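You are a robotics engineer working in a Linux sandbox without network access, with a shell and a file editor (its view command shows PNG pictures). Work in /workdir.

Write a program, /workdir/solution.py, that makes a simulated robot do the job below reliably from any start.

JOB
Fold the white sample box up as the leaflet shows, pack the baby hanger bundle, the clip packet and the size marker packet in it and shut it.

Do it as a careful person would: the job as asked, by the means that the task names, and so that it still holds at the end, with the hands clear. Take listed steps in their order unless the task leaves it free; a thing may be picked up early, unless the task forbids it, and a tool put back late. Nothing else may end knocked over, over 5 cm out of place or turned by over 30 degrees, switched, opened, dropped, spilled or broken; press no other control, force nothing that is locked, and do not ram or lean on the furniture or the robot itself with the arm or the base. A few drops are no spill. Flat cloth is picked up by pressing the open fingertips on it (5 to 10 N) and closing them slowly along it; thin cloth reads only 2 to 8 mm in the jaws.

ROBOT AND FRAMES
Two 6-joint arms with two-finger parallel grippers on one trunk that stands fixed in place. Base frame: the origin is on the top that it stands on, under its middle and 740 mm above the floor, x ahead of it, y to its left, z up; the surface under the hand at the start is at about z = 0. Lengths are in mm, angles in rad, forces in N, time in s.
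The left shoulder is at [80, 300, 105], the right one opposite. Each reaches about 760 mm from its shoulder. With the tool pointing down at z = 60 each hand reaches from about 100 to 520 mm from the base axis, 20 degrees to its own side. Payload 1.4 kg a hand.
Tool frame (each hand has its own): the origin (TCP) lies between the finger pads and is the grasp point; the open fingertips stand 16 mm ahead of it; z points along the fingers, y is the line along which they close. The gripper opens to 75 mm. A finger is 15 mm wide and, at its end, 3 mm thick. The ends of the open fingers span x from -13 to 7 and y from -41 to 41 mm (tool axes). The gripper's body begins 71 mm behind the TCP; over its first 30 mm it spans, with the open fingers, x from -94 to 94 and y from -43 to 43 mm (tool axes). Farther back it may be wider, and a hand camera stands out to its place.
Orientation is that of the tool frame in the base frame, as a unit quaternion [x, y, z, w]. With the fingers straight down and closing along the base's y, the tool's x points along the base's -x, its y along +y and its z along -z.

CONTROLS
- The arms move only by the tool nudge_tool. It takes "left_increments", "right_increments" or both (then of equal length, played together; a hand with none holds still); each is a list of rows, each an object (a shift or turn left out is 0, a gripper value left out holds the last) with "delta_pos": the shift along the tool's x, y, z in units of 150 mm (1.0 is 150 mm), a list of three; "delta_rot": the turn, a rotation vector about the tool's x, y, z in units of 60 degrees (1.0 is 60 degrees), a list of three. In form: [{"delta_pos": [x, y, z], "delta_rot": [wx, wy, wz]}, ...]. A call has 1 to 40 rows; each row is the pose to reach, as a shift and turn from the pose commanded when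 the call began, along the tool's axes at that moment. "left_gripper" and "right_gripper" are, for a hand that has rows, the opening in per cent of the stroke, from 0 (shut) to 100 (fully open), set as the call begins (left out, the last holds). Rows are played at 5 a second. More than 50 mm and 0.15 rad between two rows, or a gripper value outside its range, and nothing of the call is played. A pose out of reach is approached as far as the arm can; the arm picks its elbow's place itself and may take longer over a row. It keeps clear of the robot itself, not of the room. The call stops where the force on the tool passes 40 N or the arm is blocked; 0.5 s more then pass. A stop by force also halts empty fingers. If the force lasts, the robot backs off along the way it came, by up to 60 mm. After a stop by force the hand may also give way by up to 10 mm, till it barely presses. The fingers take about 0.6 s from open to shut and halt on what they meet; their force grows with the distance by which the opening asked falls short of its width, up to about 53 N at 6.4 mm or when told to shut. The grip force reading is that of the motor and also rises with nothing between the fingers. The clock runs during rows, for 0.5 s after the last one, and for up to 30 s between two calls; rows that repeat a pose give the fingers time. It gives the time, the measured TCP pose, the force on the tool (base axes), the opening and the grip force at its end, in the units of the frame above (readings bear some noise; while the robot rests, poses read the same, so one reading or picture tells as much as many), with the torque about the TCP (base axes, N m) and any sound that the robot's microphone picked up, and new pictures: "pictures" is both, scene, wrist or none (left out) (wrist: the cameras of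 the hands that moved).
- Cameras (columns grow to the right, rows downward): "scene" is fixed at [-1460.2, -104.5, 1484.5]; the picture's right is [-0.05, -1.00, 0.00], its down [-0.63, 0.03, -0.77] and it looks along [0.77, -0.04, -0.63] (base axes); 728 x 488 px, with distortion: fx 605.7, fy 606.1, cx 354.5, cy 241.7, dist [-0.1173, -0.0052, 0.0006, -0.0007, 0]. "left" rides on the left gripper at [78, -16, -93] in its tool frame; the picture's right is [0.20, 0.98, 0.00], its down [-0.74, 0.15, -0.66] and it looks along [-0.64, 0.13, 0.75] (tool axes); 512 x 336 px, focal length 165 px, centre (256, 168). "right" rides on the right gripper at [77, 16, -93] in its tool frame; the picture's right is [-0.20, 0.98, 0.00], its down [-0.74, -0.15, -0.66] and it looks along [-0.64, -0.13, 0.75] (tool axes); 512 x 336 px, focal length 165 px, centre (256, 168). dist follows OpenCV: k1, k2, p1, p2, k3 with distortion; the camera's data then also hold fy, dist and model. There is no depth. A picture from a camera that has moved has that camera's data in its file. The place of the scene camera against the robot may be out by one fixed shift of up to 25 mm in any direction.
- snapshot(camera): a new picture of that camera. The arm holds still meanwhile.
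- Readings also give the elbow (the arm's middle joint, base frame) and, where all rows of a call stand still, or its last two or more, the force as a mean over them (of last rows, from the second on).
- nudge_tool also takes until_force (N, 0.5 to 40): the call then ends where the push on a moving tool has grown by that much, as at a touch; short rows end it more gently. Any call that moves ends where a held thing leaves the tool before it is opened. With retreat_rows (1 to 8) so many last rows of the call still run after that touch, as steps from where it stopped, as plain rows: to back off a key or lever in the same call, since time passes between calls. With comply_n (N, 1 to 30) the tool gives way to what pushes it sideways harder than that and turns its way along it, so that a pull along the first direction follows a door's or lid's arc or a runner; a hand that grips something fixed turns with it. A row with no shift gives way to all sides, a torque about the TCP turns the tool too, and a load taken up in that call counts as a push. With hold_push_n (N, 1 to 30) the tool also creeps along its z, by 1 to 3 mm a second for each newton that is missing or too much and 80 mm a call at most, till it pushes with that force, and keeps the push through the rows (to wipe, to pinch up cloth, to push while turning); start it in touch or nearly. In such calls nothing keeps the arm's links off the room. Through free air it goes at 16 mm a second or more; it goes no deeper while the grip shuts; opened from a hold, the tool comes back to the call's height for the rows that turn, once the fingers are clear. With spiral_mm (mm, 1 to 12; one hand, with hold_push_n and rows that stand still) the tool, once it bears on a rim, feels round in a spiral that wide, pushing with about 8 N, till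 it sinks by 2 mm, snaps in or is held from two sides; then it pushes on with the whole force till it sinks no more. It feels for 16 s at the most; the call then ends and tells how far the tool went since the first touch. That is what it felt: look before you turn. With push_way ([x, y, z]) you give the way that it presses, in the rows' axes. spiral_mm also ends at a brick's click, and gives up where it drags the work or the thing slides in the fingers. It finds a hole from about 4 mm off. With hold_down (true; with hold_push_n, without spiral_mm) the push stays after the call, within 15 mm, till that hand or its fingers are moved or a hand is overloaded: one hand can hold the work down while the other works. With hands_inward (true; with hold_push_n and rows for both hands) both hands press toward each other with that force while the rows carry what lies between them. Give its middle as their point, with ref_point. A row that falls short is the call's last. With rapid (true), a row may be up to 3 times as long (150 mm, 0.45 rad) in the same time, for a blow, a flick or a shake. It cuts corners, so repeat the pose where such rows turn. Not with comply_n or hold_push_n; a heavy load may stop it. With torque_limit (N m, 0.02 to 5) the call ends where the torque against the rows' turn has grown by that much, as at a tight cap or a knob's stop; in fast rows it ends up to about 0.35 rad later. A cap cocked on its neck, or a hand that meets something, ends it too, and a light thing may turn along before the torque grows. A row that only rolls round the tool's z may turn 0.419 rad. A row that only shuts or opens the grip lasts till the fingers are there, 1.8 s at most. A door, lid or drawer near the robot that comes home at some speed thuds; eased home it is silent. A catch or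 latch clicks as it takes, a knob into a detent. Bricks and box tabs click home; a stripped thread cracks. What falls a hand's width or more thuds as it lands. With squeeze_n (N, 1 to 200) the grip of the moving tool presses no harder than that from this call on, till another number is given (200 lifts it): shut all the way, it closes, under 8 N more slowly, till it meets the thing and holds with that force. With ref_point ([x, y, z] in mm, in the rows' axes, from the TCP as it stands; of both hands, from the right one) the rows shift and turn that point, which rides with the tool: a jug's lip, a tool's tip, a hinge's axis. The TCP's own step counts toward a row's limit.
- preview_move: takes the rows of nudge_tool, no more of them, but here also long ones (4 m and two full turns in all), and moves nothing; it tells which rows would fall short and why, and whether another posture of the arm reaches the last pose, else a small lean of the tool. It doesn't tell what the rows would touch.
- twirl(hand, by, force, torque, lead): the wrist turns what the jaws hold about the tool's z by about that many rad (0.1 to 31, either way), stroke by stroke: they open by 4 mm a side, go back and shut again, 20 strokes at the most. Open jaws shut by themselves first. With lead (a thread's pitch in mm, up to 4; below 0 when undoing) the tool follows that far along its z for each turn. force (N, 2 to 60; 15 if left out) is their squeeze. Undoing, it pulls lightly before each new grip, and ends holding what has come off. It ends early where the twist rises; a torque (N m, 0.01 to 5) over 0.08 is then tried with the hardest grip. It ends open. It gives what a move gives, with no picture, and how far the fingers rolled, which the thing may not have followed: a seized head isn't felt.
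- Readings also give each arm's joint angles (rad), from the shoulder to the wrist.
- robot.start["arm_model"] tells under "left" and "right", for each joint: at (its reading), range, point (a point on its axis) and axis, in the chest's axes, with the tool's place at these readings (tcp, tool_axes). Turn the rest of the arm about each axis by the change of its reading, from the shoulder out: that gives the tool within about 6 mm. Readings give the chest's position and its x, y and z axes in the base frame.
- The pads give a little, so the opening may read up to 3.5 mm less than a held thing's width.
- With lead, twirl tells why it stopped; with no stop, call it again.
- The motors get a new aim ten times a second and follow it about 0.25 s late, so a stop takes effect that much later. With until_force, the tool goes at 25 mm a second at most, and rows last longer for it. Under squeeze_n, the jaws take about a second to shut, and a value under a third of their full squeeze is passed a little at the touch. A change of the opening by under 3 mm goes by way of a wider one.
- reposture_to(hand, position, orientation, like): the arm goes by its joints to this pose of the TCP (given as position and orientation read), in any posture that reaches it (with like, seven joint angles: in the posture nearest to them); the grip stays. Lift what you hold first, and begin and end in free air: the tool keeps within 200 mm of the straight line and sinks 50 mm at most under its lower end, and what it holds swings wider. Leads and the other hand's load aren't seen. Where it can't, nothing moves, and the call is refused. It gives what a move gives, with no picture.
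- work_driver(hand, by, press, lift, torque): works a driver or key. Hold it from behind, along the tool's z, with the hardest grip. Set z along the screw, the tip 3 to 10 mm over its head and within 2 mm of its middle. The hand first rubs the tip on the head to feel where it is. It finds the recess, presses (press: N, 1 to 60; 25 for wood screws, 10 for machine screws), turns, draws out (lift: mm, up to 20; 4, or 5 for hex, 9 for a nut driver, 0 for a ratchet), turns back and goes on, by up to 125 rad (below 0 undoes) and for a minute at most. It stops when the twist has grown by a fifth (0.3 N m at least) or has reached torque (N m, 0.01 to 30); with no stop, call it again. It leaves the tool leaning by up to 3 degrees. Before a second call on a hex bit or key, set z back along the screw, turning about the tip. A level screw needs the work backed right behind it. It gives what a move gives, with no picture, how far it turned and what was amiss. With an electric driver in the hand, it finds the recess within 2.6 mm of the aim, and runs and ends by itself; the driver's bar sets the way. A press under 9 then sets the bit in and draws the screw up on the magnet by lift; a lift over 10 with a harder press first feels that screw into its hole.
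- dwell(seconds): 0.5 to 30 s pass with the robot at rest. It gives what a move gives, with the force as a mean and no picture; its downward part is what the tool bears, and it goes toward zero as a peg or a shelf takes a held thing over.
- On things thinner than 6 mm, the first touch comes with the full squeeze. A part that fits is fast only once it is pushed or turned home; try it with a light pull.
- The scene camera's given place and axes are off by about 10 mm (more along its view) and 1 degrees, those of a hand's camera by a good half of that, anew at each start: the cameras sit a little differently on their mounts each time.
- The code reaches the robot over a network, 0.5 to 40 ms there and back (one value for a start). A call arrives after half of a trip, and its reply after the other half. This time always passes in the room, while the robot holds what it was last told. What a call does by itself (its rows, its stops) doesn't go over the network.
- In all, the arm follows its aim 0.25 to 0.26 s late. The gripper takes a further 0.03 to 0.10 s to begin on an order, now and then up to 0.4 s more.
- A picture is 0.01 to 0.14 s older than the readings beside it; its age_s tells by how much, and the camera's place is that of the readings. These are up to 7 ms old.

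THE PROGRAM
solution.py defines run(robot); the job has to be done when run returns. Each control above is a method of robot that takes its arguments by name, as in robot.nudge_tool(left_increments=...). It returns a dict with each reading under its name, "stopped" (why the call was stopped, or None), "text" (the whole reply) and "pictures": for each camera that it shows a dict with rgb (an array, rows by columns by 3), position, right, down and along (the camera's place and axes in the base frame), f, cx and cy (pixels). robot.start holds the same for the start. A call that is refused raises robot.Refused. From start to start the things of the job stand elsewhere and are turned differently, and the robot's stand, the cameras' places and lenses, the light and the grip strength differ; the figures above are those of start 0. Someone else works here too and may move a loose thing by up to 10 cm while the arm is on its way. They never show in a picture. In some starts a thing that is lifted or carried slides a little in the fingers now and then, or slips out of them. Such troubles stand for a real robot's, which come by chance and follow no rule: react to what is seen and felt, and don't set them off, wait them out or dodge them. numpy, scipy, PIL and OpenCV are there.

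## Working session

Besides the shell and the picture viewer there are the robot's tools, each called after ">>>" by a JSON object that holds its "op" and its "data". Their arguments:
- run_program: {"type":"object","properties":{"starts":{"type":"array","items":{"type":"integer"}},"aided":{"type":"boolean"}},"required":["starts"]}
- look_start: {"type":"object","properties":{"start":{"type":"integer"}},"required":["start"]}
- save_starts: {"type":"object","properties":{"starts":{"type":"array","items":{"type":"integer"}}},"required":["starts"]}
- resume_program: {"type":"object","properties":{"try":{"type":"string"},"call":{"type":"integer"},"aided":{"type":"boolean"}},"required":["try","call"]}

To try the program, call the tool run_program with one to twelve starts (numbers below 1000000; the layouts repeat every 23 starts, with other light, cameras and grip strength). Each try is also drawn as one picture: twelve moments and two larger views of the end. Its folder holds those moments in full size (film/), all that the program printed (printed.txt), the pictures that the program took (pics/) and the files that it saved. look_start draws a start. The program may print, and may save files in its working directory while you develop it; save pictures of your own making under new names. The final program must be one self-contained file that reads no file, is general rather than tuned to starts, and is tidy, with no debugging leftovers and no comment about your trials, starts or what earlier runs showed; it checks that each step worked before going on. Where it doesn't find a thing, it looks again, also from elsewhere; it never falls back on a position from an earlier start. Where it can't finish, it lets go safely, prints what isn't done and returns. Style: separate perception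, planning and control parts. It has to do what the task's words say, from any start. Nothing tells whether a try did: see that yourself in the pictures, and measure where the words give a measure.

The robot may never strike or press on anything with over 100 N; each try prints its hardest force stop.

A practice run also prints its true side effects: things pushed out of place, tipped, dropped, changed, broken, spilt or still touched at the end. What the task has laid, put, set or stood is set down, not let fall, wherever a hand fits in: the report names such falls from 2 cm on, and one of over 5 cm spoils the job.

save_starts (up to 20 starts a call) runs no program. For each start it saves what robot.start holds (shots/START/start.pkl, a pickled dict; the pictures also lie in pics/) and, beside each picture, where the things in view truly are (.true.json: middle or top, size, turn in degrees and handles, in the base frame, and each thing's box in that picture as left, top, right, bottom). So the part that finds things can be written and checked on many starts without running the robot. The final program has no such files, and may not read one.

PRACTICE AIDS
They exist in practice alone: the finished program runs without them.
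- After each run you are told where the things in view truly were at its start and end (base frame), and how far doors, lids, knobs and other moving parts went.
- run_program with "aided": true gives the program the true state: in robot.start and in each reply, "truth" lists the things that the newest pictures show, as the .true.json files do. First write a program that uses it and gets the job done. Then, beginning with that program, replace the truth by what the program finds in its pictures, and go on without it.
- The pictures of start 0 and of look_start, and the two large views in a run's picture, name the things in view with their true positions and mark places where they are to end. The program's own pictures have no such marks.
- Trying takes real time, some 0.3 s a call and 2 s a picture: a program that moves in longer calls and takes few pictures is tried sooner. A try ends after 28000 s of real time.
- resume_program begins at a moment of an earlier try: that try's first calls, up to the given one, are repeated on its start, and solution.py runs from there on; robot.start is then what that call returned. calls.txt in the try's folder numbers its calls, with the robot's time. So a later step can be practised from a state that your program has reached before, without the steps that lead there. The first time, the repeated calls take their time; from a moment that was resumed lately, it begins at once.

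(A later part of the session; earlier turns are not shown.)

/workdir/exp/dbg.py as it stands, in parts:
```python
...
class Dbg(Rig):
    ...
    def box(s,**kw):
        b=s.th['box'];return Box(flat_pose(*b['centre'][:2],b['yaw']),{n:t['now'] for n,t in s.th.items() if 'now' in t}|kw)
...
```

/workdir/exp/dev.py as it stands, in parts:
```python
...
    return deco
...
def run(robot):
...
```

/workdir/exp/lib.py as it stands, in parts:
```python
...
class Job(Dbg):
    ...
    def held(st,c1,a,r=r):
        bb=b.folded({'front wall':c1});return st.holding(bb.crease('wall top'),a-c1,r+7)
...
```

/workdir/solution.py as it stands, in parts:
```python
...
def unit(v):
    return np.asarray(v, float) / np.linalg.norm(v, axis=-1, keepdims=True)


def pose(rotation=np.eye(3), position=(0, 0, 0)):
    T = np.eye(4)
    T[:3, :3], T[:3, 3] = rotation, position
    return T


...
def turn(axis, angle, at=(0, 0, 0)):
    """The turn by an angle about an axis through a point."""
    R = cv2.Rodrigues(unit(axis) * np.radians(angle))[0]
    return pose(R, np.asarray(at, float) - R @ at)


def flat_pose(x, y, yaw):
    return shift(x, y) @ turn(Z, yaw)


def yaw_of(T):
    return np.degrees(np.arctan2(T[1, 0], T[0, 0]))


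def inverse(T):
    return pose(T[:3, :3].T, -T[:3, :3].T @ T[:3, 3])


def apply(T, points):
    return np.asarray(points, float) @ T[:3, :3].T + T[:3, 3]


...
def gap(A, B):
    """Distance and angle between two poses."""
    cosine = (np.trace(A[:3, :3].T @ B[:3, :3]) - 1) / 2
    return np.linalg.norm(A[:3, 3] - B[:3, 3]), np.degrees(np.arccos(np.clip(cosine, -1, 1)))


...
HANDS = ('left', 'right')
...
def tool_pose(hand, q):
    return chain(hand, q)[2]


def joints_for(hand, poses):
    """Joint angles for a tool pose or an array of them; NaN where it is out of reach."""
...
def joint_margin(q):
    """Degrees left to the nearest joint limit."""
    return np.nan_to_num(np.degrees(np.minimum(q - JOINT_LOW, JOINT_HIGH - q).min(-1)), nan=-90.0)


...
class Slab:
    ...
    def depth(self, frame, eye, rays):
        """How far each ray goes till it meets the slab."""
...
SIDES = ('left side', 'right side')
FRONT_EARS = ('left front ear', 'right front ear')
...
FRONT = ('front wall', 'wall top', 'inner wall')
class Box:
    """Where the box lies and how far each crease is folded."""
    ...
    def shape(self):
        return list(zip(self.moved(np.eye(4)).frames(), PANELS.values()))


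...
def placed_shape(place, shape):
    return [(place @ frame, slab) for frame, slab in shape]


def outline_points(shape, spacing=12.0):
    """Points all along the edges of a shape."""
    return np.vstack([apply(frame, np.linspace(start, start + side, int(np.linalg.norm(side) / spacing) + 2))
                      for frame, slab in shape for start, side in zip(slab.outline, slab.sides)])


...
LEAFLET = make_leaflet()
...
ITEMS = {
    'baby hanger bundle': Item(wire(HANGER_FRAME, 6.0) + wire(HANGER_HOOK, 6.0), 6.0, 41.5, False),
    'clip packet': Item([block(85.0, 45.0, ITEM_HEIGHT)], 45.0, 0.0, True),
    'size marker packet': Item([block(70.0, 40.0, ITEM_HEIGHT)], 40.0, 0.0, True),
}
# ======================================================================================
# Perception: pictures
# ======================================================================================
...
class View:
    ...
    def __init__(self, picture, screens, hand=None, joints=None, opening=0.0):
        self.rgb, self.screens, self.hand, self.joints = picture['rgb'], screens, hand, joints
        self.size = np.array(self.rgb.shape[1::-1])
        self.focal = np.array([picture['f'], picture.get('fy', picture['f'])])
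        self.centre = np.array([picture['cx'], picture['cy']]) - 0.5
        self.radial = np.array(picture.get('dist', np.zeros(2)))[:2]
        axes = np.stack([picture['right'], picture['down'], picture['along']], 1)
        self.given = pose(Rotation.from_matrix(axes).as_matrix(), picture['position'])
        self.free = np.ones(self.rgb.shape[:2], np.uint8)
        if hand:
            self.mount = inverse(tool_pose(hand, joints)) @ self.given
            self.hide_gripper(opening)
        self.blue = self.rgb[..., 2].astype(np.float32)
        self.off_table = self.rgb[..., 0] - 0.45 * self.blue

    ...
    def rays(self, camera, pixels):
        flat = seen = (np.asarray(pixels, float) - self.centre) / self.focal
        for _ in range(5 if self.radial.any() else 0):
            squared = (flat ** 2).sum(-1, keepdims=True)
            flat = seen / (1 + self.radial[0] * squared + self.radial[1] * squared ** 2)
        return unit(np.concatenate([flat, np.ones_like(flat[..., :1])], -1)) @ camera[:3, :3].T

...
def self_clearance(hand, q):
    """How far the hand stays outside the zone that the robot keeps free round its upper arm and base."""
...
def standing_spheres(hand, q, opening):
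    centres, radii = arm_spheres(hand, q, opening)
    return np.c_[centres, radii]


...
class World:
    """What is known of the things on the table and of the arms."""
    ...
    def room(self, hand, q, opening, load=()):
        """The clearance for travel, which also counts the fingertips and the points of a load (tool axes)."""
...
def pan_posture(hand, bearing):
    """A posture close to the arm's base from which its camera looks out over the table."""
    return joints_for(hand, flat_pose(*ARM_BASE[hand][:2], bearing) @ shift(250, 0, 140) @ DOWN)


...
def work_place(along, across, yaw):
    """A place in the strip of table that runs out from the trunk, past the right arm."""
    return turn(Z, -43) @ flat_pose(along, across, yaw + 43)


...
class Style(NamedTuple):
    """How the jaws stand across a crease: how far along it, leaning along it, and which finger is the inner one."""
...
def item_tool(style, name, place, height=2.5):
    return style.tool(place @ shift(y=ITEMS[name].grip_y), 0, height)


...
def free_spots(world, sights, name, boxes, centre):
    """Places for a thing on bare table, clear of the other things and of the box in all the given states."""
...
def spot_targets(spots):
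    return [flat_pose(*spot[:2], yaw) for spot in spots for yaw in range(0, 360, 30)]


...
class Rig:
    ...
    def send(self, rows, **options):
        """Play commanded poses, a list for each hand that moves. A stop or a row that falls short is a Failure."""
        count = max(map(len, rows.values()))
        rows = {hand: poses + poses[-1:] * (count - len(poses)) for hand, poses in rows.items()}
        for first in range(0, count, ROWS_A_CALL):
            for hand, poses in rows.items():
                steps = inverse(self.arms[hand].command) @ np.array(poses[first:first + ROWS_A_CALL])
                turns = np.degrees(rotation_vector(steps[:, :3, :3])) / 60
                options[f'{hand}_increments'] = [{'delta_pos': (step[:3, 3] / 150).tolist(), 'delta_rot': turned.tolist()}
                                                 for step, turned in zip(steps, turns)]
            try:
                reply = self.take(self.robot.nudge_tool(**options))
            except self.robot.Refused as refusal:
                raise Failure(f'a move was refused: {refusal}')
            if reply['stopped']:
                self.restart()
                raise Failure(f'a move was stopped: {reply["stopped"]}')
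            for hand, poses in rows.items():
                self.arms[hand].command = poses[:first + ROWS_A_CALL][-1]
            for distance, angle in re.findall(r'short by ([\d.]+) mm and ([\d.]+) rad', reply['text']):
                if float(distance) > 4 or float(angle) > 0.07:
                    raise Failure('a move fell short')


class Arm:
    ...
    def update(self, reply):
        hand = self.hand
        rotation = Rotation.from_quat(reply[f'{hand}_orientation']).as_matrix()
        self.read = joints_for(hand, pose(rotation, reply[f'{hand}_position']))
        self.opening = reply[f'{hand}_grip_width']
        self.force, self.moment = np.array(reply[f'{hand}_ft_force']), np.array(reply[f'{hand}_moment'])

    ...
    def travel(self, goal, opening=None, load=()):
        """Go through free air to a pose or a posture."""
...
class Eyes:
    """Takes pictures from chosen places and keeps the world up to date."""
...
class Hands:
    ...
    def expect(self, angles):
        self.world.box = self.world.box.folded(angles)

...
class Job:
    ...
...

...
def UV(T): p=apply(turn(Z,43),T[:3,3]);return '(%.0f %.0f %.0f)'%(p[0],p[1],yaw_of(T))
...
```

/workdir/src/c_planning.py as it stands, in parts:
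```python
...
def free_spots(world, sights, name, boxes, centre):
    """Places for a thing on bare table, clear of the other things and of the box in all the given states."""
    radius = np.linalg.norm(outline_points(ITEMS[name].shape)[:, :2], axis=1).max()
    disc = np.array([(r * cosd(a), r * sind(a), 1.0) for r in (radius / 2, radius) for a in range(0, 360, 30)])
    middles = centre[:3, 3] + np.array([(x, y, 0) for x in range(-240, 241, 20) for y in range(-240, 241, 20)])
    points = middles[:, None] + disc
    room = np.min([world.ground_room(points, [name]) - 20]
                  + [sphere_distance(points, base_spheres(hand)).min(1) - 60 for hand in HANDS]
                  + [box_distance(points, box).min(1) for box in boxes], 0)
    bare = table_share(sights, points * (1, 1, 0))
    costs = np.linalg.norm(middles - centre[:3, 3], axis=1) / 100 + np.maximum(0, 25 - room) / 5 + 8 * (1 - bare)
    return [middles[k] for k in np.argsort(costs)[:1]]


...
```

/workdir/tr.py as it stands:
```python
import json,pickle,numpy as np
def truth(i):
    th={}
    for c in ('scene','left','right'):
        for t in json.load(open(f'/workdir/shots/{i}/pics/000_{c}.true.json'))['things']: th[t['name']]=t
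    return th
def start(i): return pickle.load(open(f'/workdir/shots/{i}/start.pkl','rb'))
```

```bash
        self.world.box = box.moved(route[-1])
        self.leave_wall(style, name)

    def tip(self):
        """Bend the back wall's crease by tipping the box up on it."""
        arm, box = self.right, self.world.box
        style, angles = self.choose(tip_choice(box)), np.linspace(0, TIP_ANGLE, 7)
        self.take_wall(style, 'front wall')
        tools = [wall_tool(style, box.tipped(angle), 'front wall') for angle in angles]
        arm.move(tools[1:], speed=70, push=(-4 * Z, FINGERTIP))
        self.rig.wait(6)
        arm.move(tools[-2::-1], speed=70, hold=1)
        self.expect({'back wall': 32})
        self.leave_wall(style, 'front wall')

    def hover(self, arm, name, targets, dislikes):
        """Go above a thing and look at it, till the hand stands right for it. Gives the grip and the target."""
        world = self.world
        for _ in range(4):
            before = world.items[name]
            style, index = self.choose(transfer_choice(world, arm.hand, name, before, targets, dislikes))
            arm.travel(item_tool(style, name, before, HOVER), item_opening(name))
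            self.eyes.check(arm.hand, name)
            if np.all(np.less(gap(before, world.items[name]), (14, 12))):
                return style, targets[index]
        raise Failure(f'the {name} does not stay where it is seen')

    def transfer(self, arm, name, targets, dislikes=None):
        """Pick a thing up and set it down at one of the targets."""
        world, item = self.world, ITEMS[name]
        style, target = self.hover(arm, name, targets, dislikes)
        start = world.items[name]
        arm.move([item_tool(style, name, start, 35), item_tool(style, name, start)], speed=70, hold=1)
        arm.stay(opening=0, squeeze=25, hold=6)

        def check_hold():
            if not item.width / 2 - 1.5 < arm.opening < item.width + 12:
                raise Failure(f'the {name} is not in the hand')

        check_hold()
        arm.move(item_tool(style, name, start, HOVER), speed=90)
        check_hold()
        load = apply(inverse(item_tool(style, name, np.eye(4))), outline_points(item.shape, 40.0) * (1, 1, 0))
        arm.travel(item_tool(style, name, target, HOVER), load=load)
        check_hold()
        world.items[name] = target
        arm.move(item_tool(style, name, target), speed=60, hold=1)
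        arm.stay(opening=arm.opening + 13, hold=2)
        arm.move(item_tool(style, name, target, HOVER), speed=90)
        arm.stay(opening=STROKE, hold=1)
        self.eyes.check(arm.hand, name)

    def drag(self, arm, name):
        """Draw a thing nearer that lies too far off to be gripped."""
        world = self.world
        way, *slant = self.choose(drag_choice(world, arm.hand, name))
        top = apply(world.items[name], (0, ITEMS[name].grip_y, ITEM_HEIGHT))
        arm.travel(reaching(arm.hand, top + 60 * Z, *slant), STROKE)
        self.eyes.check(arm.hand, name)
        seen = apply(world.items[name], (0, ITEMS[name].grip_y, ITEM_HEIGHT))
        if np.linalg.norm(seen - top) < 25:
            arm.move([reaching(arm.hand, seen + height * Z, *slant) for height in (30, 0)], speed=60, opening=0)
            arm.move([reaching(arm.hand, seen + share * way, *slant) for share in (0, 0.5, 1)], speed=50,
                     push=(-4 * Z, FINGERTIP))
            arm.move(reaching(arm.hand, seen + way + 70 * Z, *slant))
            arm.stay(opening=STROKE, hold=2)
            world.items[name] = shift(*way) @ world.items[name]
            self.eyes.check(arm.hand, name)
EOF
cat > src/g_job.py <<'EOF'


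# ======================================================================================
# The job
# ======================================================================================

FRONT_PLACE = work_place(497, -85, 47)
WING_PLACE = work_place(700, -85, 50)
TUCK_PLACE = work_place(600, -45, 30)
PACKING_PLACE = work_place(570, -40, 30)
CLOSING_PLACE = work_place(390, -15, 33)
PARKING_PLACE = work_place(140, 130, 0)
LID_SPOTS = [(50, 240), (80, 200), (0, 240), (80, 280)]
TUCK_SPOTS = [(50, 350), (0, 350), (80, 300), (30, 300)]


class Job:
    def __init__(self, rig):
        self.rig, self.world = rig, rig.world
        self.eyes = Eyes(rig)
        self.hands = Hands(rig, self.eyes)

    def steps(self):
        return [('find the box and the things', self.find_all), ('make room for the box', self.make_room),
                ('fold the sides up', self.fold_sides), ('crease the inner wall', self.crease_inner_wall),
                ('fold the front ears in', self.fold_front_ears), ('fold the front wall up', self.fold_front_wall),
                ('roll the inner wall over', self.lock_front), ('fold the back ears in', self.fold_back_ears),
                ('fold the wings', self.fold_wings), ('fold the tuck', self.fold_tuck),
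                ('fold the back wall up', self.fold_back_wall), ('pack the things', self.pack),
                ('shut the lid', self.shut)]

    def angle(self, *names):
        return sum(self.world.box.angles[name] for name in names)

    def until(self, done, action, check, tries):
        """Repeat an action, and a look at what it did, till a condition holds."""
        for _ in range(tries):
            if done():
                return
            try:
                action()
            except Failure as trouble:
                print(f'trying again, as {trouble}')
                for arm in self.rig.arms.values():
                    if arm.hand == 'right' or arm.opening > 2:
                        self.hands.back_off(arm)
            check()
        if not done():
            raise Failure(f'{tries} tries did not do it')

    def fold(self, names, least, action, tries, watch=()):
        """Repeat an action till some creases are seen to be folded by an angle in all."""
        spans = {name: 20 for name in watch} | {name: 60 if len(names) == 1 else 30 for name in names}
        self.until(lambda: self.angle(*names) >= least, action, lambda: self.eyes.look(spans), tries)

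    def bring(self, wanted, actions):
        """Slide the box to where some actions are in reach."""
        world = self.world
        goal = choose_place(world, world.box, wanted, actions)
        self.until(lambda: np.all(np.less(gap(world.box.place, goal), (16, 5))), lambda: self.hands.slide(goal),
                   self.eyes.look, 8)

    def find_all(self):
        self.eyes.survey()
        for name in ITEMS:
            if not self.eyes.spot(name, self.eyes.surveyed):
                self.eyes.search(name)

    def footprints(self):
        """The box, flat, at the places where it will lie."""
        places = (self.world.box.place, FRONT_PLACE, WING_PLACE, TUCK_PLACE)
        return [Box(place, dict.fromkeys(SIDES + FRONT, 90.0) if k > 1 else None) for k, place in enumerate(places)]

    def move_item(self, name, targets):
        """One move that brings a thing to one of the targets, or else nearer to the right hand."""
        world, arms = self.world, self.rig.arms
        start = world.items[name]
        if targets and transfer_choice(world, 'right', name, start, targets).best(world, alone=True)[0] < 2 * POOR:
            self.hands.rest(arms['left'])
            return self.hands.transfer(arms['right'], name, targets)
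        sights = [card_sight(view, world.errors) for view in self.eyes.surveyed if view.hand]
        spots = spot_targets(free_spots(world, sights, name, self.footprints() + [world.box], PARKING_PLACE))
        costs = {hand: transfer_choice(world, hand, name, start, spots).best(world, alone=True)[0] for hand in HANDS}
        hand = min(HANDS, key=lambda each: costs[each] + np.linalg.norm(start[:3, 3] - ARM_BASE[each]) / 200)
        self.hands.rest(arms[other_hand(hand)])
        if costs[hand] < 2 * POOR:
            return self.hands.transfer(arms[hand], name, spots)
        return self.hands.drag(arms[hand], name)

    def make_room(self):
        world = self.world
        for name in ITEMS:
            self.until(lambda: min(box_distance(world.item_points(name), box).min() for box in self.footprints()) > 45,
                       lambda: self.move_item(name, []), lambda: None, 6)
        self.hands.rest(self.hands.left)

    def lift(self, name, least, second_top=55):
        self.fold([name], least, lambda: self.hands.stroke(name, 60 if self.angle(name) < 15 else second_top), 6)

    def fold_sides(self):
        world, hands = self.world, self.hands
        first, second = sorted(SIDES, key=lambda name: stroke_choice(world.box, name).best(world)[0])
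        self.lift(first, 48)
        self.bring(FRONT_PLACE, lambda box: [choice(box.folded(dict.fromkeys(SIDES, 0.0)), name)
                                             for name in SIDES for choice in (stroke_choice, side_choice)])
        self.fold([first], 82, lambda: hands.bend_side(first), 3)
        self.lift(second, 48)
        self.fold([second], 82, lambda: hands.bend_side(second), 3)

    def crease_inner_wall(self):
        self.bring(FRONT_PLACE, front_choices)
        self.fold(['wall top', 'inner wall'], 56, lambda: self.hands.stroke('inner wall', 60), 6)

    def fold_ears(self, names, spots, force):
        def bend(name):
            self.hands.pin(spots, force)
            self.hands.bend_ear(name)

        for name in names[::-1]:
            self.fold([name], 78, lambda: bend(name), 5)

    def fold_front_ears(self):
        self.eyes.look(dict.fromkeys(FRONT_EARS, 30))
        self.fold_ears(FRONT_EARS, LID_SPOTS, 25)

    def pinned(self, action):
        self.hands.pin(LID_SPOTS, 25)
        action()

    def fold_front_wall(self):
        self.fold(['front wall'], 12, lambda: self.pinned(self.hands.break_front), 3, ['inner wall'])
        self.fold(['front wall'], 38, lambda: self.pinned(self.hands.raise_front), 3, ['inner wall'])

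    def lock_front(self):
        self.fold(['front wall'], 82, lambda: self.pinned(self.hands.roll_inner_wall), 4)

    def fold_back_ears(self):
        self.eyes.look(dict.fromkeys(BACK_EARS, 30))
        self.fold_ears(BACK_EARS, LID_SPOTS, 20)
        self.hands.rest(self.hands.left)

    def fold_wings(self):
        self.bring(WING_PLACE, lambda box: [choice(box, name) for name in WINGS for choice in (stroke_choice, wing_choice)])
        for name in WINGS[::-1]:
            self.lift(name, 46)
            self.fold([name], 86, lambda: self.hands.bend_wing(name), 3)

    def fold_tuck(self):
        self.bring(TUCK_PLACE, lambda box: [stroke_choice(box, 'tuck')])
        self.lift('tuck', 45, 40)

    def fold_back_wall(self):
        self.bring(PACKING_PLACE, lambda box: [tip_choice(box)])
        self.fold(['back wall'], 22, self.hands.tip, 3)

    def packed(self, name):
        points = apply(inverse(self.world.box.place), self.world.item_points(name))
        return np.all(np.abs(points[:, :2]) < (110, 88))

    def pack(self):
        for name in ITEMS:
            self.until(lambda: self.packed(name),
                       lambda: self.move_item(name, [self.world.box.place @ shift(z=CARD) @ place for place in PACKED[name]]),
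                       lambda: None, 7)

    def shut(self):
        pass


def run(robot):
    job = Job(Rig(robot, World()))
    steps = job.steps()
    for index, (_, step) in enumerate(steps):
        try:
            step()
        except Failure as trouble:
            print(f'Gave up, as {trouble}. Not done: {", ".join(what for what, _ in steps[index:])}.')
            break
EOF
python3 - <<'EOF'
p='/workdir/src/c_planning.py';s=open(p).read()
s=s.replace('''def stroke_choice(box, name):''','''def unrolled(box, name):
    """The box as it is once a fingertip presses by a panel's crease: the narrow wall top then lies flat."""
    if name != 'inner wall':
        return box
    return box.folded({'wall top': 0.0, name: box.angles['wall top'] + box.angles[name]})


def stroke_choice(box, name):''')
s=s.replace('''def wall_tool(style, box, name, radius=34.0):''','''def front_choices(box):
    """The actions that make the front of the box, each with the box as it will be by then."""
    creased = box.folded({'inner wall': 60.0, 'wall top': 8.0})
    eared = creased.folded(dict.fromkeys(FRONT_EARS, 84.0))
    return [stroke_choice(box, 'inner wall'), *[ear_choice(creased, name) for name in FRONT_EARS], break_choice(eared),
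            front_choice(eared.folded({'front wall': 20.0})), roll_choice(eared.folded({'front wall': 47.0}))]


def wall_tool(style, box, name, radius=34.0):''')
s=s.replace("return style.holding(box.crease(name), box.angles[name], radius)\n","return style.holding(box.crease(name), max(box.angles[name], 72.0), radius)\n")
open(p,'w').write(s)
EOF
cat > exp/dev.py <<'EOF'


# ---------------- development wrapper ----------------
import pickle,os,sys,time,traceback,glob
np.set_printoptions(suppress=True,precision=1,linewidth=220)
CFG=dict(assist=True,first=0,last=99,resume=None,verbose=True)
def I(v): return '['+' '.join(str(int(round(x))) for x in v)+']'
def NM(t): return t['name'].replace('white sample box','').replace('lid flap','tuck').strip() or 'box'
def AB(n): return ''.join(w[0] for w in n.split())
def UV(T): p=apply(turn(Z,43),T[:3,3]);return '(%.0f %.0f %.0f)'%(p[0],p[1],yaw_of(T))
class D: n=0;th={};clock=0;log=[];shown={};job=None;brief=[];lines=open('full.txt','w')
def say(*a,brief=False):
    t=' '.join(map(str,a));D.lines.write(f'{D.n} {t}\n');D.lines.flush()
    if brief: D.brief.append(f'{D.n} {t}'[:200])
_print=print
def print(*a): say(*a,brief=True)
class Proxy:
    def __init__(s,r): s.r=r;s.start=r.start;s.Refused=r.Refused;s.note(r.start)
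    def note(s,r):
        if r.get('truth'): D.th=D.th|{NM(t):t for t in r['truth']}
        D.clock=r.get('clock',D.clock)
    def __getattr__(s,k):
        def f(**a):
            r=getattr(s.r,k)(**a);D.n+=1;s.note(r)
            for l in r['text'].split('\n'):
                if 'heard' in l or 'short by' in l: say('  !!',l[:170],brief='click' not in l)
            return r
        return f
def true_box():
    b=D.th.get('box')
    return b and Box(flat_pose(*b['centre'][:2],b['yaw']),{n:t['now'] for n,t in D.th.items() if 'now' in t and n in PANELS})
def true_place(n): t=D.th.get(n);return t and flat_pose(*t['centre'][:2],t['yaw'])
def tell(tag,a):
    tb=true_box() or a.rig.world.box
    if not tb: return
    Bi=inverse(tb.place);R=Bi[:3,:3];T=a.tool
    ch={n:v for n,v in tb.angles.items() if abs(v-D.shown.get(n,0))>1.0};D.shown.update(ch)
    bs=UV(tb.place)+(f" t{D.th['box']['tilt']}" if D.th.get('box',{}).get('tilt') else '')
    say(f"  {a.hand[0]}:{tag} tip{I(apply(Bi@T,FINGERTIP))} e{I(R@(T[:3,3]-a.aim[:3,3]))}{gap(T,a.aim)[1]:.0f}d F{I(R@a.force)} g{a.opening:.1f}",bs if bs!=D.shown.get('bs') else '',*[f'{AB(n)}={v:.0f}' for n,v in ch.items()]);D.shown['bs']=bs
def patch(cls,name):
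    def deco(f):
        old=getattr(cls,name);setattr(cls,name,lambda *a,**k:f(old,*a,**k))
    return deco
@patch(Rig,'send')
def _(old,s,rows,**o):
    fr=[f for f in traceback.extract_stack() if f.name not in('<lambda>','_','play','move','stay','follow','send')][-1]
    try: old(s,rows,**o)
    finally:
        for h in rows: tell(f'{fr.name}:{fr.lineno}',s.arms[h])
@patch(Rig,'view')
def _(old,s,camera):
    v=old(s,camera);v.n=D.n;w=s.world
    rec=dict(n=D.n,camera=camera,picture=D.pic|{'rgb':cv2.imencode('.png',v.rgb)[1]},screens=v.screens,joints=v.joints,opening=s.arms[camera].opening if v.hand else 0,th=D.th)
    os.makedirs('views',exist_ok=True);pickle.dump(rec,open(f'views/{D.n:04d}.pkl','wb'));return v
@patch(View,'__init__')
def _(old,s,picture,*a,**k): D.pic=dict(picture);old(s,picture,*a,**k)
def state(w): return dict(box=w.box and (w.box.place,w.box.angles),leaflet=w.leaflet,items=dict(w.items),errors=dict(w.errors))
def box_error(b):
    t=true_box()
    if not t: return '',False
    d=inverse(t.place)@b.place;e={n:b.angles[n]-t.angles[n] for n in CREASES}
    bad=np.hypot(*d[:2,3])>5 or abs(yaw_of(d))>2 or max(abs(v) for n,v in e.items() if n not in('wall top','inner wall'))>10 or abs(e['wall top']+e['inner wall'])>12
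    return 'err(%.1f %.1f %.1f) '%(d[0,3],d[1,3],yaw_of(d))+' '.join(f'{AB(n)}{t.angles[n]:.0f}{v:+.0f}' for n,v in e.items() if abs(v)>2.5),bad
@patch(Eyes,'read')
def _(old,s,views,spans):
    t=time.process_time();st=state(s.world);f=old(s,views,spans);D.fit=f
    D.log.append(dict(kind='read',views=[v.n for v in views],spans=spans,world=st,th=D.th));pickle.dump(D.log,open('log.pkl','wb'))
    say('   read',[v.n for v in views],'agree %.2f/%.0f'%(f.agreement(),f.weights.sum()),'doubt',*['%s%.1f'%(AB(n) if n!='yaw' else 'w',v) for n,v in f.doubt.items() if n in spans or n in('x','y','yaw')],box_error(f.box)[0],'cpu%.1f'%(time.process_time()-t));return f
@patch(Eyes,'look')
def _(old,s,*a,**k):
    try: old(s,*a,**k)
    except Failure as e:
        if not(CFG['assist'] and true_box()): raise
        say('LOOK FAILED',e,brief=True);s.world.box=true_box()
    txt,bad=box_error(s.world.box)
    if bad:
        say('BAD look',txt,brief=True)
        if CFG['assist']: s.world.box=true_box()
def item_error(w,name):
    t=true_place(name)
    if t is None or name not in w.items: return ''
    d=inverse(t)@w.items[name];return 'err(%.1f %.1f %.1f)'%(d[0,3],d[1,3],wrap(2*yaw_of(d))/2 if ITEMS[name].solid else yaw_of(d))
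@patch(Eyes,'check')
def _(old,s,hand,name):
    D.log.append(dict(kind='check',views=[D.n+1],name=name,world=state(s.world),th=D.th));old(s,hand,name);say('   check',name,UV(s.world.items[name]),item_error(s.world,name))
@patch(Eyes,'spot')
def _(old,s,name,views,*a):
    D.log.append(dict(kind='spot',views=[v.n for v in views],name=name,world=state(s.world),th=D.th))
    r=old(s,name,views,*a);say('   spot',name,r,UV(s.world.items[name]) if r else '',item_error(s.world,name));return r
@patch(Eyes,'calibrate')
def _(old,s,hand,known):
    w=s.world;say(' before',hand,box_error(w.box)[0],'leaflet',UV(w.leaflet),UV(true_place('leaflet')) if 'leaflet' in D.th else '')
    r=old(s,hand,known);say(' calibrated',hand,w.errors[hand],box_error(w.box)[0]);return r
@patch(Choice,'best')
def _(old,s,*a,**k):
    r=old(s,*a,**k)
    if len(a)==1 and not k: say('   choice %.1f'%r[0],r[1])
    return r
for _n in [n for n in vars(Hands) if n not in('__init__','choose','approach','expect','pinch','take_panel','leave_panel','take_wall','leave_wall','hover')]:
    @patch(Hands,_n)
    def _(old,s,*a,**k):
        checkpoint(old.__name__);say(' >',old.__name__,*[x if isinstance(x,(str,int,float)) else UV(x) if getattr(x,'shape',0)==(4,4) else getattr(x,'hand','') for x in a]);return old(s,*a,**k)
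def checkpoint(tag):
    j=D.job;os.makedirs('ck',exist_ok=True)
    pickle.dump(dict(n=D.n,step=D.step,tag=tag,world=state(j.world),th=D.th,clicks=j.rig.clicks,home=D.home,surveyed=[v.n for v in j.eyes.surveyed],arms={h:{k:v for k,v in vars(a).items() if k!='rig'} for h,a in j.rig.arms.items()}),open(f'ck/{D.n:04d}.pkl','wb'))
def load_view(folder,n):
    r=pickle.load(open(f'{folder}/views/{n:04d}.pkl','rb'));v=View(r['picture']|{'rgb':cv2.imdecode(r['picture']['rgb'],1)},r['screens'],r['camera'] if r['camera'] in HANDS else None,r['joints'],r['opening']);v.n=n;return v
def set_state(w,st): w.box=st['box'] and Box(*st['box']);w.leaflet=st['leaflet'];w.items=dict(st['items']);w.errors=dict(st['errors'])
def run(robot):
    t0=time.time();D.step=0;D.home=os.getcwd();ck=None
    if CFG['resume']: ck=pickle.load(open('/workdir/runs/%s/ck/%04d.pkl'%CFG['resume'],'rb'));D.n=ck['n'];D.th=ck['th']
    job=D.job=Job(Rig(Proxy(robot),World()))
    if ck:
        set_state(job.world,ck['world']);D.step=ck['step'];D.home=ck['home'];job.eyes.surveyed=[load_view(D.home,n) for n in ck['surveyed']]
        for h,a in job.rig.arms.items():
            for k in('goal','lead','give','command'): setattr(a,k,ck['arms'][h][k])
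        job.rig.wait(.5)
    try:
        if 'experiment' in globals(): experiment(job)
        else:
            if ck and job.world.box: job.eyes.look()
            for D.step,(what,step) in list(enumerate(job.steps()))[max(D.step,CFG['first']):CFG['last']+1]:
                checkpoint('step');say('==',D.step,what,'t%.0f'%D.clock);step()
            D.step+=1
        checkpoint('end');say('END',brief=True)
    except Exception as e:
        say('FAIL step',D.step,repr(e),[(f.name,f.lineno) for f in traceback.extract_tb(e.__traceback__) if f.name not in('_','<lambda>')][1:],brief=True);say(traceback.format_exc())
    pickle.dump(D.log,open('log.pkl','wb'))
    import resource
    say('sim %.0f real %.0f cpu %.0f mem %.0f'%(D.clock,time.time()-t0,time.process_time(),resource.getrusage(0).ru_maxrss/1024),brief=True)
    _print('\n'.join(D.brief[-8:]))
EOF
cat > dev.sh <<'EOF'
#!/bin/sh
# usage: dev.sh "python statements for CFG" [experiment file]
cd /workdir; cat src/[a-g]_*.py exp/dev.py $2 > solution.py; echo "CFG.update($1)" >> solution.py; python3 -m py_compile solution.py
EOF
chmod +x dev.sh; ./dev.sh "last=0"; python3 -m pyflakes solution.py 2>&1 | head
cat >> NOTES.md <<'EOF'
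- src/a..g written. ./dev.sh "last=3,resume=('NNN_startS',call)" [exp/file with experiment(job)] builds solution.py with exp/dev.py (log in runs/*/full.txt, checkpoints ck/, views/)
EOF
```

```text
python3.13: No module named pyflakes
```

>>> {"op": "run_program", "data": {"starts": [12,6], "aided": true}}

```text
start 12: the program crashed; ended at 0 s after 0 calls; force stops 0; side effects: none; picture: runs/056_start12/film.png
truly, at the start (base frame, mm): white sample box middle [320.0, -315.0, 2.0], turned 53.0 degrees; baby hanger bundle middle [210.0, 102.0, 8.0], turned 49.0 degrees; white sample box inside top [319.0, -314.0, 3.0], turned 53.0 degrees; clip packet middle [310.0, 314.0, 9.0], turned -21.0 degrees; size marker packet middle [537.0, -549.0, 9.0], turned -139.0 degrees; white sample box right side middle [405.0, -203.0, 2.0], turned to 0.0 degrees (shut 90.0, open 0.0); white sample box front wall middle [417.0, -388.0, 2.0], turned to -0.0 degrees (shut 90.0, open 0.0); white sample box right front ear middle [499.0, -274.0, 2.0], turned to -0.0 degrees (shut 90.0, open 0.0); white sample box wall top middle [443.0, -408.0, 2.0], turned to -0.0 degrees (shut 90.0, open 0.0); white sample box inner wall middle [468.0, -427.0, 2.0], turned to -0.0 degrees (shut 90.0, open 0.0); white sample box back wall middle [224.0, -242.0, 2.0], turned to -0.0 degrees (shut 90.0, open 0.0); white sample box right back ear middle [311.0, -132.0, 2.0], turned to 0.0 degrees (shut 90.0, open 0.0); leaflet middle [572.0, -137.0, 133.0], turned -34.0 degrees; white sample box left side middle [236.0, -427.0, 2.0], turned to 0.0 degrees (shut 90.0, open 0.0); white sample box left front ear middle [330.0, -498.0, 2.0], turned to -0.0 degrees (shut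 90.0, open 0.0); white sample box left back ear middle [142.0, -356.0, 2.0], turned to 0.0 degrees (shut 90.0, open 0.0)
truly, at the end (base frame, mm): white sample box middle [320.0, -315.0, 2.0], turned 53.0 degrees; baby hanger bundle middle [210.0, 102.0, 8.0], turned 49.0 degrees; white sample box inside top [319.0, -314.0, 3.0], turned 53.0 degrees; clip packet middle [310.0, 314.0, 9.0], turned -21.0 degrees; size marker packet middle [537.0, -549.0, 9.0], turned -139.0 degrees; white sample box right side middle [405.0, -203.0, 2.0], turned to 0.0 degrees (shut 90.0, open 0.0); white sample box front wall middle [417.0, -388.0, 2.0], turned to -0.0 degrees (shut 90.0, open 0.0); white sample box right front ear middle [499.0, -274.0, 2.0], turned to -0.0 degrees (shut 90.0, open 0.0); white sample box wall top middle [443.0, -408.0, 2.0], turned to -0.0 degrees (shut 90.0, open 0.0); white sample box inner wall middle [468.0, -427.0, 2.0], turned to -0.0 degrees (shut 90.0, open 0.0); white sample box back wall middle [224.0, -242.0, 2.0], turned to -0.0 degrees (shut 90.0, open 0.0); white sample box right back ear middle [311.0, -132.0, 2.0], turned to 0.0 degrees (shut 90.0, open 0.0); leaflet middle [572.0, -137.0, 133.0], turned -34.0 degrees; white sample box left side middle [236.0, -427.0, 2.0], turned to 0.0 degrees (shut 90.0, open 0.0); white sample box left front ear middle [330.0, -498.0, 2.0], turned to -0.0 degrees (shut 90.0, open 0.0); white sample box left back ear middle [142.0, -356.0, 2.0], turned to 0.0 degrees (shut 90.0, open 0.0)
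truly, parts that move: white sample box right side turns from 90 (shut) to 0 (open) degrees: 0 at the start, 0 to 0 on the way, 0 at the end; white sample box front wall turns from 90 (shut) to 0 (open) degrees: -0 at the start, -0 to -0 on the way, -0 at the end; white sample box right front ear turns from 90 (shut) to 0 (open) degrees: -0 at the start, -0 to -0 on the way, -0 at the end; white sample box wall top turns from 90 (shut) to 0 (open) degrees: -0 at the start, -0 to -0 on the way, -0 at the end; white sample box inner wall turns from 90 (shut) to 0 (open) degrees: -0 at the start, -0 to -0 on the way, -0 at the end; white sample box back wall turns from 90 (shut) to 0 (open) degrees: -0 at the start, -0 to -0 on the way, -0 at the end; white sample box right back ear turns from 90 (shut) to 0 (open) degrees: 0 at the start, 0 to 0 on the way, 0 at the end; white sample box left side turns from 90 (shut) to 0 (open) degrees: 0 at the start, 0 to 0 on the way, 0 at the end
Traceback (most recent call last):
  File "solution.py", line 2300, in <module>
    @patch(Hands,_n)
     ~~~~~^^^^^^^^^^
  File "solution.py", line 2242, in deco
    old=getattr(cls,name);setattr(cls,name,lambda *a,**k:f(old,*a,**k))
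AttributeError: type object 'Hands' has no attribute '__firstlineno__'

start 6: the program crashed; ended at 0 s after 0 calls; force stops 0; side effects: none; picture: runs/056_start6/film.png
truly, at the start (base frame, mm): white sample box middle [251.0, -350.0, 2.0], turned -144.0 degrees; baby hanger bundle middle [182.0, 35.0, 8.0], turned 66.0 degrees; clip packet middle [315.0, 169.0, 9.0], turned -73.0 degrees; size marker packet middle [654.0, -411.0, 9.0], turned 5.0 degrees; white sample box left side middle [364.0, -266.0, 2.0], turned to 0.0 degrees (shut 90.0, open 0.0); white sample box left back ear middle [434.0, -361.0, 2.0], turned to 0.0 degrees (shut 90.0, open 0.0); white sample box left front ear middle [295.0, -172.0, 2.0], turned to -0.0 degrees (shut 90.0, open 0.0); leaflet middle [481.0, -101.0, 133.0], turned -44.0 degrees; white sample box back wall middle [323.0, -447.0, 2.0], turned to -0.0 degrees (shut 90.0, open 0.0); white sample box left lid wing middle [498.0, -466.0, 2.0], turned to 0.0 degrees (shut 90.0, open 0.0); white sample box front wall middle [180.0, -252.0, 2.0], turned to -0.0 degrees (shut 90.0, open 0.0); white sample box lid middle [391.0, -540.0, 2.0], turned to 0.0 degrees (shut 90.0, open 0.0); white sample box wall top middle [160.0, -226.0, 2.0], turned to -0.0 degrees (shut 90.0, open 0.0); white sample box inner wall middle [141.0, -201.0, 2.0], turned to -0.0 degrees (shut 90.0, open 0.0); white sample box right side middle [138.0, -433.0, 2.0], turned to 0.0 degrees (shut 90.0, open 0.0); white sample box right back ear middle [208.0, -528.0, 2.0], turned to 0.0 degrees (shut 90.0, open 0.0)
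truly, at the end (base frame, mm): white sample box middle [251.0, -350.0, 2.0], turned -144.0 degrees; baby hanger bundle middle [182.0, 35.0, 8.0], turned 66.0 degrees; clip packet middle [315.0, 169.0, 9.0], turned -73.0 degrees; size marker packet middle [654.0, -411.0, 9.0], turned 5.0 degrees; white sample box left side middle [364.0, -266.0, 2.0], turned to 0.0 degrees (shut 90.0, open 0.0); white sample box left back ear middle [434.0, -361.0, 2.0], turned to 0.0 degrees (shut 90.0, open 0.0); white sample box left front ear middle [295.0, -172.0, 2.0], turned to -0.0 degrees (shut 90.0, open 0.0); leaflet middle [481.0, -101.0, 133.0], turned -44.0 degrees; white sample box back wall middle [323.0, -447.0, 2.0], turned to -0.0 degrees (shut 90.0, open 0.0); white sample box left lid wing middle [498.0, -466.0, 2.0], turned to 0.0 degrees (shut 90.0, open 0.0); white sample box front wall middle [180.0, -252.0, 2.0], turned to -0.0 degrees (shut 90.0, open 0.0); white sample box lid middle [391.0, -540.0, 2.0], turned to 0.0 degrees (shut 90.0, open 0.0); white sample box wall top middle [160.0, -226.0, 2.0], turned to -0.0 degrees (shut 90.0, open 0.0); white sample box inner wall middle [141.0, -201.0, 2.0], turned to -0.0 degrees (shut 90.0, open 0.0); white sample box right side middle [138.0, -433.0, 2.0], turned to 0.0 degrees (shut 90.0, open 0.0); white sample box right back ear middle [208.0, -528.0, 2.0], turned to 0.0 degrees (shut 90.0, open 0.0)
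truly, parts that move: white sample box left side turns from 90 (shut) to 0 (open) degrees: 0 at the start, 0 to 0 on the way, 0 at the end; white sample box left back ear turns from 90 (shut) to 0 (open) degrees: 0 at the start, 0 to 0 on the way, 0 at the end; white sample box left front ear turns from 90 (shut) to 0 (open) degrees: -0 at the start, -0 to -0 on the way, -0 at the end; white sample box back wall turns from 90 (shut) to 0 (open) degrees: -0 at the start, -0 to -0 on the way, -0 at the end; white sample box left lid wing turns from 90 (shut) to 0 (open) degrees: 0 at the start, 0 to 0 on the way, 0 at the end; white sample box front wall turns from 90 (shut) to 0 (open) degrees: -0 at the start, -0 to -0 on the way, -0 at the end; white sample box lid turns from 90 (shut) to 0 (open) degrees: 0 at the start, 0 to 0 on the way, 0 at the end; white sample box wall top turns from 90 (shut) to 0 (open) degrees: -0 at the start, -0 to -0 on the way, -0 at the end
Traceback (most recent call last):
  File "solution.py", line 2300, in <module>
    @patch(Hands,_n)
     ~~~~~^^^^^^^^^^
  File "solution.py", line 2242, in deco
    old=getattr(cls,name);setattr(cls,name,lambda *a,**k:f(old,*a,**k))
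AttributeError: type object 'Hands' has no attribute '__firstlineno__'
```

```bash
cd /workdir && sed -i "s/for _n in \[n for n in vars(Hands) if n not in('__init__',/for _n in [n for n in vars(Hands) if n[0]!='_' and n not in(/" exp/dev.py && cat > exp/fake.py <<'EOF'
# kinematic stand-in robot with rendered pictures: python3 exp/fake.py START [blind]
import sys,os,traceback,copy;sys.path.insert(0,'/workdir')
k=int(sys.argv[1]);blind='blind' in sys.argv;os.makedirs(f'/workdir/v/fake{k}',exist_ok=True);os.chdir(f'/workdir/v/fake{k}')
import solution as S,numpy as np,cv2
from solution import *
from tr import truth,start
print=S._print
def P(t): return flat_pose(*t['centre'][:2],t['yaw'])
class Fake:
    class Refused(Exception): pass
    def __init__(s):
        s.start=dict(start(k));t=truth(k);s.r={a:b for a,b in s.start.items() if a!='pictures'};s.r['stopped']=None;s.r['text']=''
        s.box=Box(P(t['white sample box']));s.leaflet=P(t['leaflet']) if 'leaflet' in t else work_place(500,260,-43);s.items={n:P(t[n]) for n in ITEMS}
        rg=np.random.default_rng(k);s.dq={h:np.radians(rg.uniform(-2.5,2.5,6))*(not blind) for h in HANDS};s.mount={};s.cmd={}
        for h in HANDS:
            s.cmd[h]=s.T(h);p=s.start['pictures'][h];s.mount[h]=inverse(s.T(h))@pose(Rotation.from_matrix(np.stack([p['right'],p['down'],p['along']],1)).as_matrix(),p['position'])
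    def T(s,h): return pose(Rotation.from_quat(s.r[h+'_orientation']).as_matrix(),s.r[h+'_position'])
    def out(s):
        if S.D.job and (S.D.step>0 or S.CFG['resume']): w=S.D.job.world;s.box=w.box;s.items|=w.items
        tr=[dict(name='white sample box',centre=s.box.place[:3,3],yaw=yaw_of(s.box.place),tilt=0)]+[dict(name=n,now=a) for n,a in s.box.angles.items()]+[dict(name=n,centre=T[:3,3],yaw=yaw_of(T)) for n,T in (s.items|{'leaflet':s.leaflet}).items()]
        return dict(s.r,truth=tr)
    def snapshot(s,camera):
        o=s.out();p=dict(s.start['pictures'][camera])
        if camera in HANDS and not blind:
            G=s.T(camera)@s.mount[camera];p.update(position=G[:3,3],right=G[:3,0],down=G[:3,1],along=G[:3,2])
            C=tool_pose(camera,joints_for(camera,s.T(camera))+s.dq[camera])@s.mount[camera]
            g=np.stack(np.meshgrid(np.arange(512),np.arange(336)),-1).reshape(-1,2);rays=unit(np.c_[(g-(255.5,167.5))/p['f'],np.ones(len(g))])@C[:3,:3].T
            d=np.where(rays[:,2]<0,-C[2,3]/rays[:,2],1e5);im=np.where((d<1500)[:,None],(72,90,104),(60,55,45)).astype(float)
            col={'baby hanger bundle':(150,75,102),'clip packet':(70,125,80),'size marker packet':(190,110,56)}
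            for sh,c in [(placed_shape(s.box.place,s.box.shape()),(205,200,182)),(placed_shape(s.leaflet,LEAFLET),(205,200,182))]+[(placed_shape(T,ITEMS[n].shape),col[n]) for n,T in s.items.items()]:
                for f,sl in sh:
                    pts=apply(f,sl.outline);m=pts.mean(0)-C[:3,3];r=np.linalg.norm(pts-pts.mean(0),axis=1).max()+10;al=rays@m;ix=np.flatnonzero(m@m-al**2<r*r)
                    e=sl.depth(f,C[:3,3],rays[ix]);hit=e<d[ix];ix=ix[hit];d[ix]=e[hit]
                    z=apply(inverse(f),C[:3,3]+rays[ix]*e[hit,None])[:,2];im[ix]=np.array(c)*np.where((np.abs(z)<1.49)&isinstance(sl,Panel),.55,.85+.15*abs(f[2,2]))[:,None]
            p['rgb']=cv2.GaussianBlur(im.reshape(336,512,3),(0,0),.8).astype(np.uint8)
        return dict(o,pictures={camera:p})
    def dwell(s,seconds): s.r['clock']+=seconds;return s.out()
    def nudge_tool(s,**a):
        names=[f.name for f in traceback.extract_stack()];s.r['text']=''
        for h in HANDS:
            if h+'_increments' in a:
                L=T0=s.cmd[h];rows=a[h+'_increments'];assert len(rows)<=40;s.r['clock']+=len(rows)*.2+.5;worst=(99,99)
                for w in rows:
                    T=T0@pose(Rotation.from_rotvec(np.array(w['delta_rot'])*np.pi/3).as_matrix(),np.array(w['delta_pos'])*150);d,an=gap(L,T);assert d<50 and an<8.59,(d,an);L=T
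                    q=joints_for(h,T);worst=np.minimum(worst,(joint_margin(q),self_clearance(h,q)))
                if worst[0]<.05 or worst[1]<-3: S.say('LIMIT',h,worst,[n for n in names if n in vars(Hands) or n in vars(Eyes)],brief=True)
                s.cmd[h]=T;A=S.D.job.rig.arms[h];T=tool_pose(h,A.goal)
                s.r[h+'_position']=T[:3,3];s.r[h+'_orientation']=Rotation.from_matrix(T[:3,:3]).as_quat()
                if h+'_gripper' in a:
                    g=a[h+'_gripper']*.75
                    if g==0: g=50 if 'stroke' in names or 'break_front' in names else {'b':6,'c':45,'s':40}[Fake.held[0]] if 'transfer' in names else 3
                    s.r[h+'_grip_width']=g
                    if g==10.2: s.r['text']='heard: click, click'
        return s.out()
@patch(Hands,'transfer')
def _(old,s,arm,name,*a): Fake.held=name;old(s,arm,name,*a)
@patch(Hands,'roll_inner_wall')
def _(old,s): old(s);s.expect({n:89.5 for n in FRONT+FRONT_EARS+SIDES})
f=Fake()
if blind:
    def survey(s):
        w=s.world;w.box,w.leaflet,w.items=f.box,f.leaflet,dict(f.items)
        for h in HANDS: s.arms[h].travel(pan_posture(h,-75 if h=='right' else 0))
    Eyes.survey=survey;Eyes.spot=lambda *a:True;Eyes.look=Eyes.glance=Eyes.check=lambda *a,**k:None
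    S.table_share=lambda sights,p:(apply(turn(Z,43),p)[...,1]>-240).mean(-1)
S.run(f)
EOF
./dev.sh ""; time python3 exp/fake.py 12 blind; grep -c . v/fake12/full.txt
```

```text
60 FAIL step 1 Failure('6 tries did not do it') [('make_room', 2115), ('until', 2071)]
60 sim 104 real 18 cpu 18 mem 259
92
real	0m18.391s
user	0m17.332s
sys	0m0.943s
```

```bash
cd /workdir && grep -v ':travel\|:transfer' v/fake12/full.txt | cut -c1-170 | head -30
```

```text
1 == 0 find the box and the things t0
3 == 1 make room for the box t5
3  > rest left
4  > drag right size marker packet
4    choice 0.8 (array([-87.9, -19.4,   0. ]), 30, 0)
6   r:drag:2016 tip[-56 -314 17] e[0 0 0]0d F[0 0 0] g3.0 
7   r:drag:2017 tip[-125 -256 17] e[0 0 0]0d F[0 0 0] g3.0 
8   r:drag:2019 tip[-125 -256 87] e[0 0 0]0d F[0 0 0] g3.0 
9   r:drag:2020 tip[-125 -256 87] e[0 0 0]0d F[0 0 0] g75.0 
9  > rest left
10  > transfer right size marker packet 
10    choice 0.3 (Style(along=0, lean=25, flip=0), 5)
20  > rest left
21  > transfer right size marker packet 
21    choice 0.1 (Style(along=0, lean=12, flip=1), 5)
30  > rest left
31  > transfer right size marker packet 
31    choice 0.1 (Style(along=0, lean=12, flip=1), 5)
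40  > rest left
41  > transfer right size marker packet 
41    choice 0.1 (Style(along=0, lean=12, flip=1), 5)
50  > rest left
51  > transfer right size marker packet 
51    choice 0.1 (Style(along=0, lean=12, flip=1), 5)
60 FAIL step 1 Failure('6 tries did not do it') [('make_room', 2115), ('until', 2071)]
60 Traceback (most recent call last):
  File "/workdir/solution.py", line 2323, in run
    checkpoint('step');say('==',D.step,what,'t%.0f'%D.clock);step()
                                                             ~~~~^^
  File "/workdir/solution.py", line 2115, in make_room
```

```bash
cd /workdir && sed -i 's/+ \[box_distance(points, box).min(1) for box in boxes\], 0)/+ [box_distance(points, box).min(1) - 35 for box in boxes], 0)/' src/c_planning.py && sed -i 's/^PARKING_PLACE = work_place(140, 130, 0)/PARKING_PLACE = work_place(130, 160, 0)/' src/g_job.py && ./dev.sh "" && time python3 exp/fake.py 12 blind; grep  '>\|==\|choice' v/fake12/full.txt | cut -c1-100 | awk '{ $1=""; printf "%s", $0; if ($2=="==") printf "\n"}' | sed 's/Style(along=//g; s/lean=//g; s/flip=//g; s/EarWay(//g;s/askew=//g;s/end=//g; s/==/\n==/g' | grep . | cut -c1-600
```

```text
14 trying again, as no free path for the right arm
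15 FAIL step 1 Failure('the right hand cannot reach where it is needed') [('make_room', 2115), ('until', 2068), ('back_off', 1764), ('move', 1567), ('line', 1541)]
15 sim 27 real 102 cpu 103 mem 604
 
== 0 find the box and the things t0
 
== 1 make room for the box t5
 > rest left > drag right size marker packet choice 0.8 (array([-87.9, -19.4, 0. ]), 30, 0) > rest left > transfer right size marker packet choice 0.5 (0, 38, 1), 6) > back_off left > back_off right "/workdir/solution.py", line 2116, in <lambda> "/workdir/solution.py", line 2242, in <lambda> "/workdir/solution.py", line 2242, in <lambda> >',old.__name__,*[x if isinstance(x,(str,int,float)) else UV(x) i min(box_distance(world.item_points(name), box).min() for box in self.footprin "/workdir/solution.py", line 2242, in <lambda> >',old.__name__,*[x if isinstance(x,(str,int,float)) else UV(x) i
real	1m43.164s
user	1m40.827s
sys	0m1.928s
```

```bash
cd /workdir && cat > v/t.py <<'EOF'
import os;os.chdir('/workdir/v');import sys;sys.path.insert(0,'/workdir')
from solution import *
import solution as S;print=S._print
ck=pickle.load(open('/workdir/v/fake12/ck/0014.pkl','rb'));w=World();set_state(w,ck['world'])
for h,a in ck['arms'].items(): w.bodies[h]=standing_spheres(h,a['read'],75)
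print({n:UV(T) for n,T in w.items.items()},UV(w.leaflet))
S.table_share=lambda sights,p:(apply(turn(Z,43),p)[...,1]>-240).mean(-1)
n='size marker packet';j=Job.__new__(Job);j.world=w
sp=spot_targets(free_spots(w,[],n,j.footprints(),PARKING_PLACE));print(UV(sp[6]))
st=Style(0,38,1);q0=ck['arms']['right']['read'];q1=joints_for('right',item_tool(st,n,sp[6],80));print(np.degrees(q0),np.degrees(q1))
load=apply(inverse(item_tool(st,n,np.eye(4))),outline_points(ITEMS[n].shape,40.0)*(1,1,0))
q=np.linspace(q0,q1,12);print(w.room('right',q,40,load),w.room('right',q,40))
EOF
python3 - < v/t.py
```

```text
{'baby hanger bundle': '(84 218 49)', 'clip packet': '(13 441 -21)', 'size marker packet': '(716 -109 -139)'} (512 290 -34)
(205 285 180)
[-44.4  44.1  53.5  78.8  37.9 -84.2] [ 61.1  27.8  80.9  50.6 -32.6  55. ]
[ 60.5  47.9  38.5  32.3  28.9  24.2 -18.4 -56.  -88.  -72.4 -13.5  48.5] [ 63.   54.2  48.6  45.6  44.7  36.9  -9.6 -48.  -75.6 -53.   -8.1  59.5]
```

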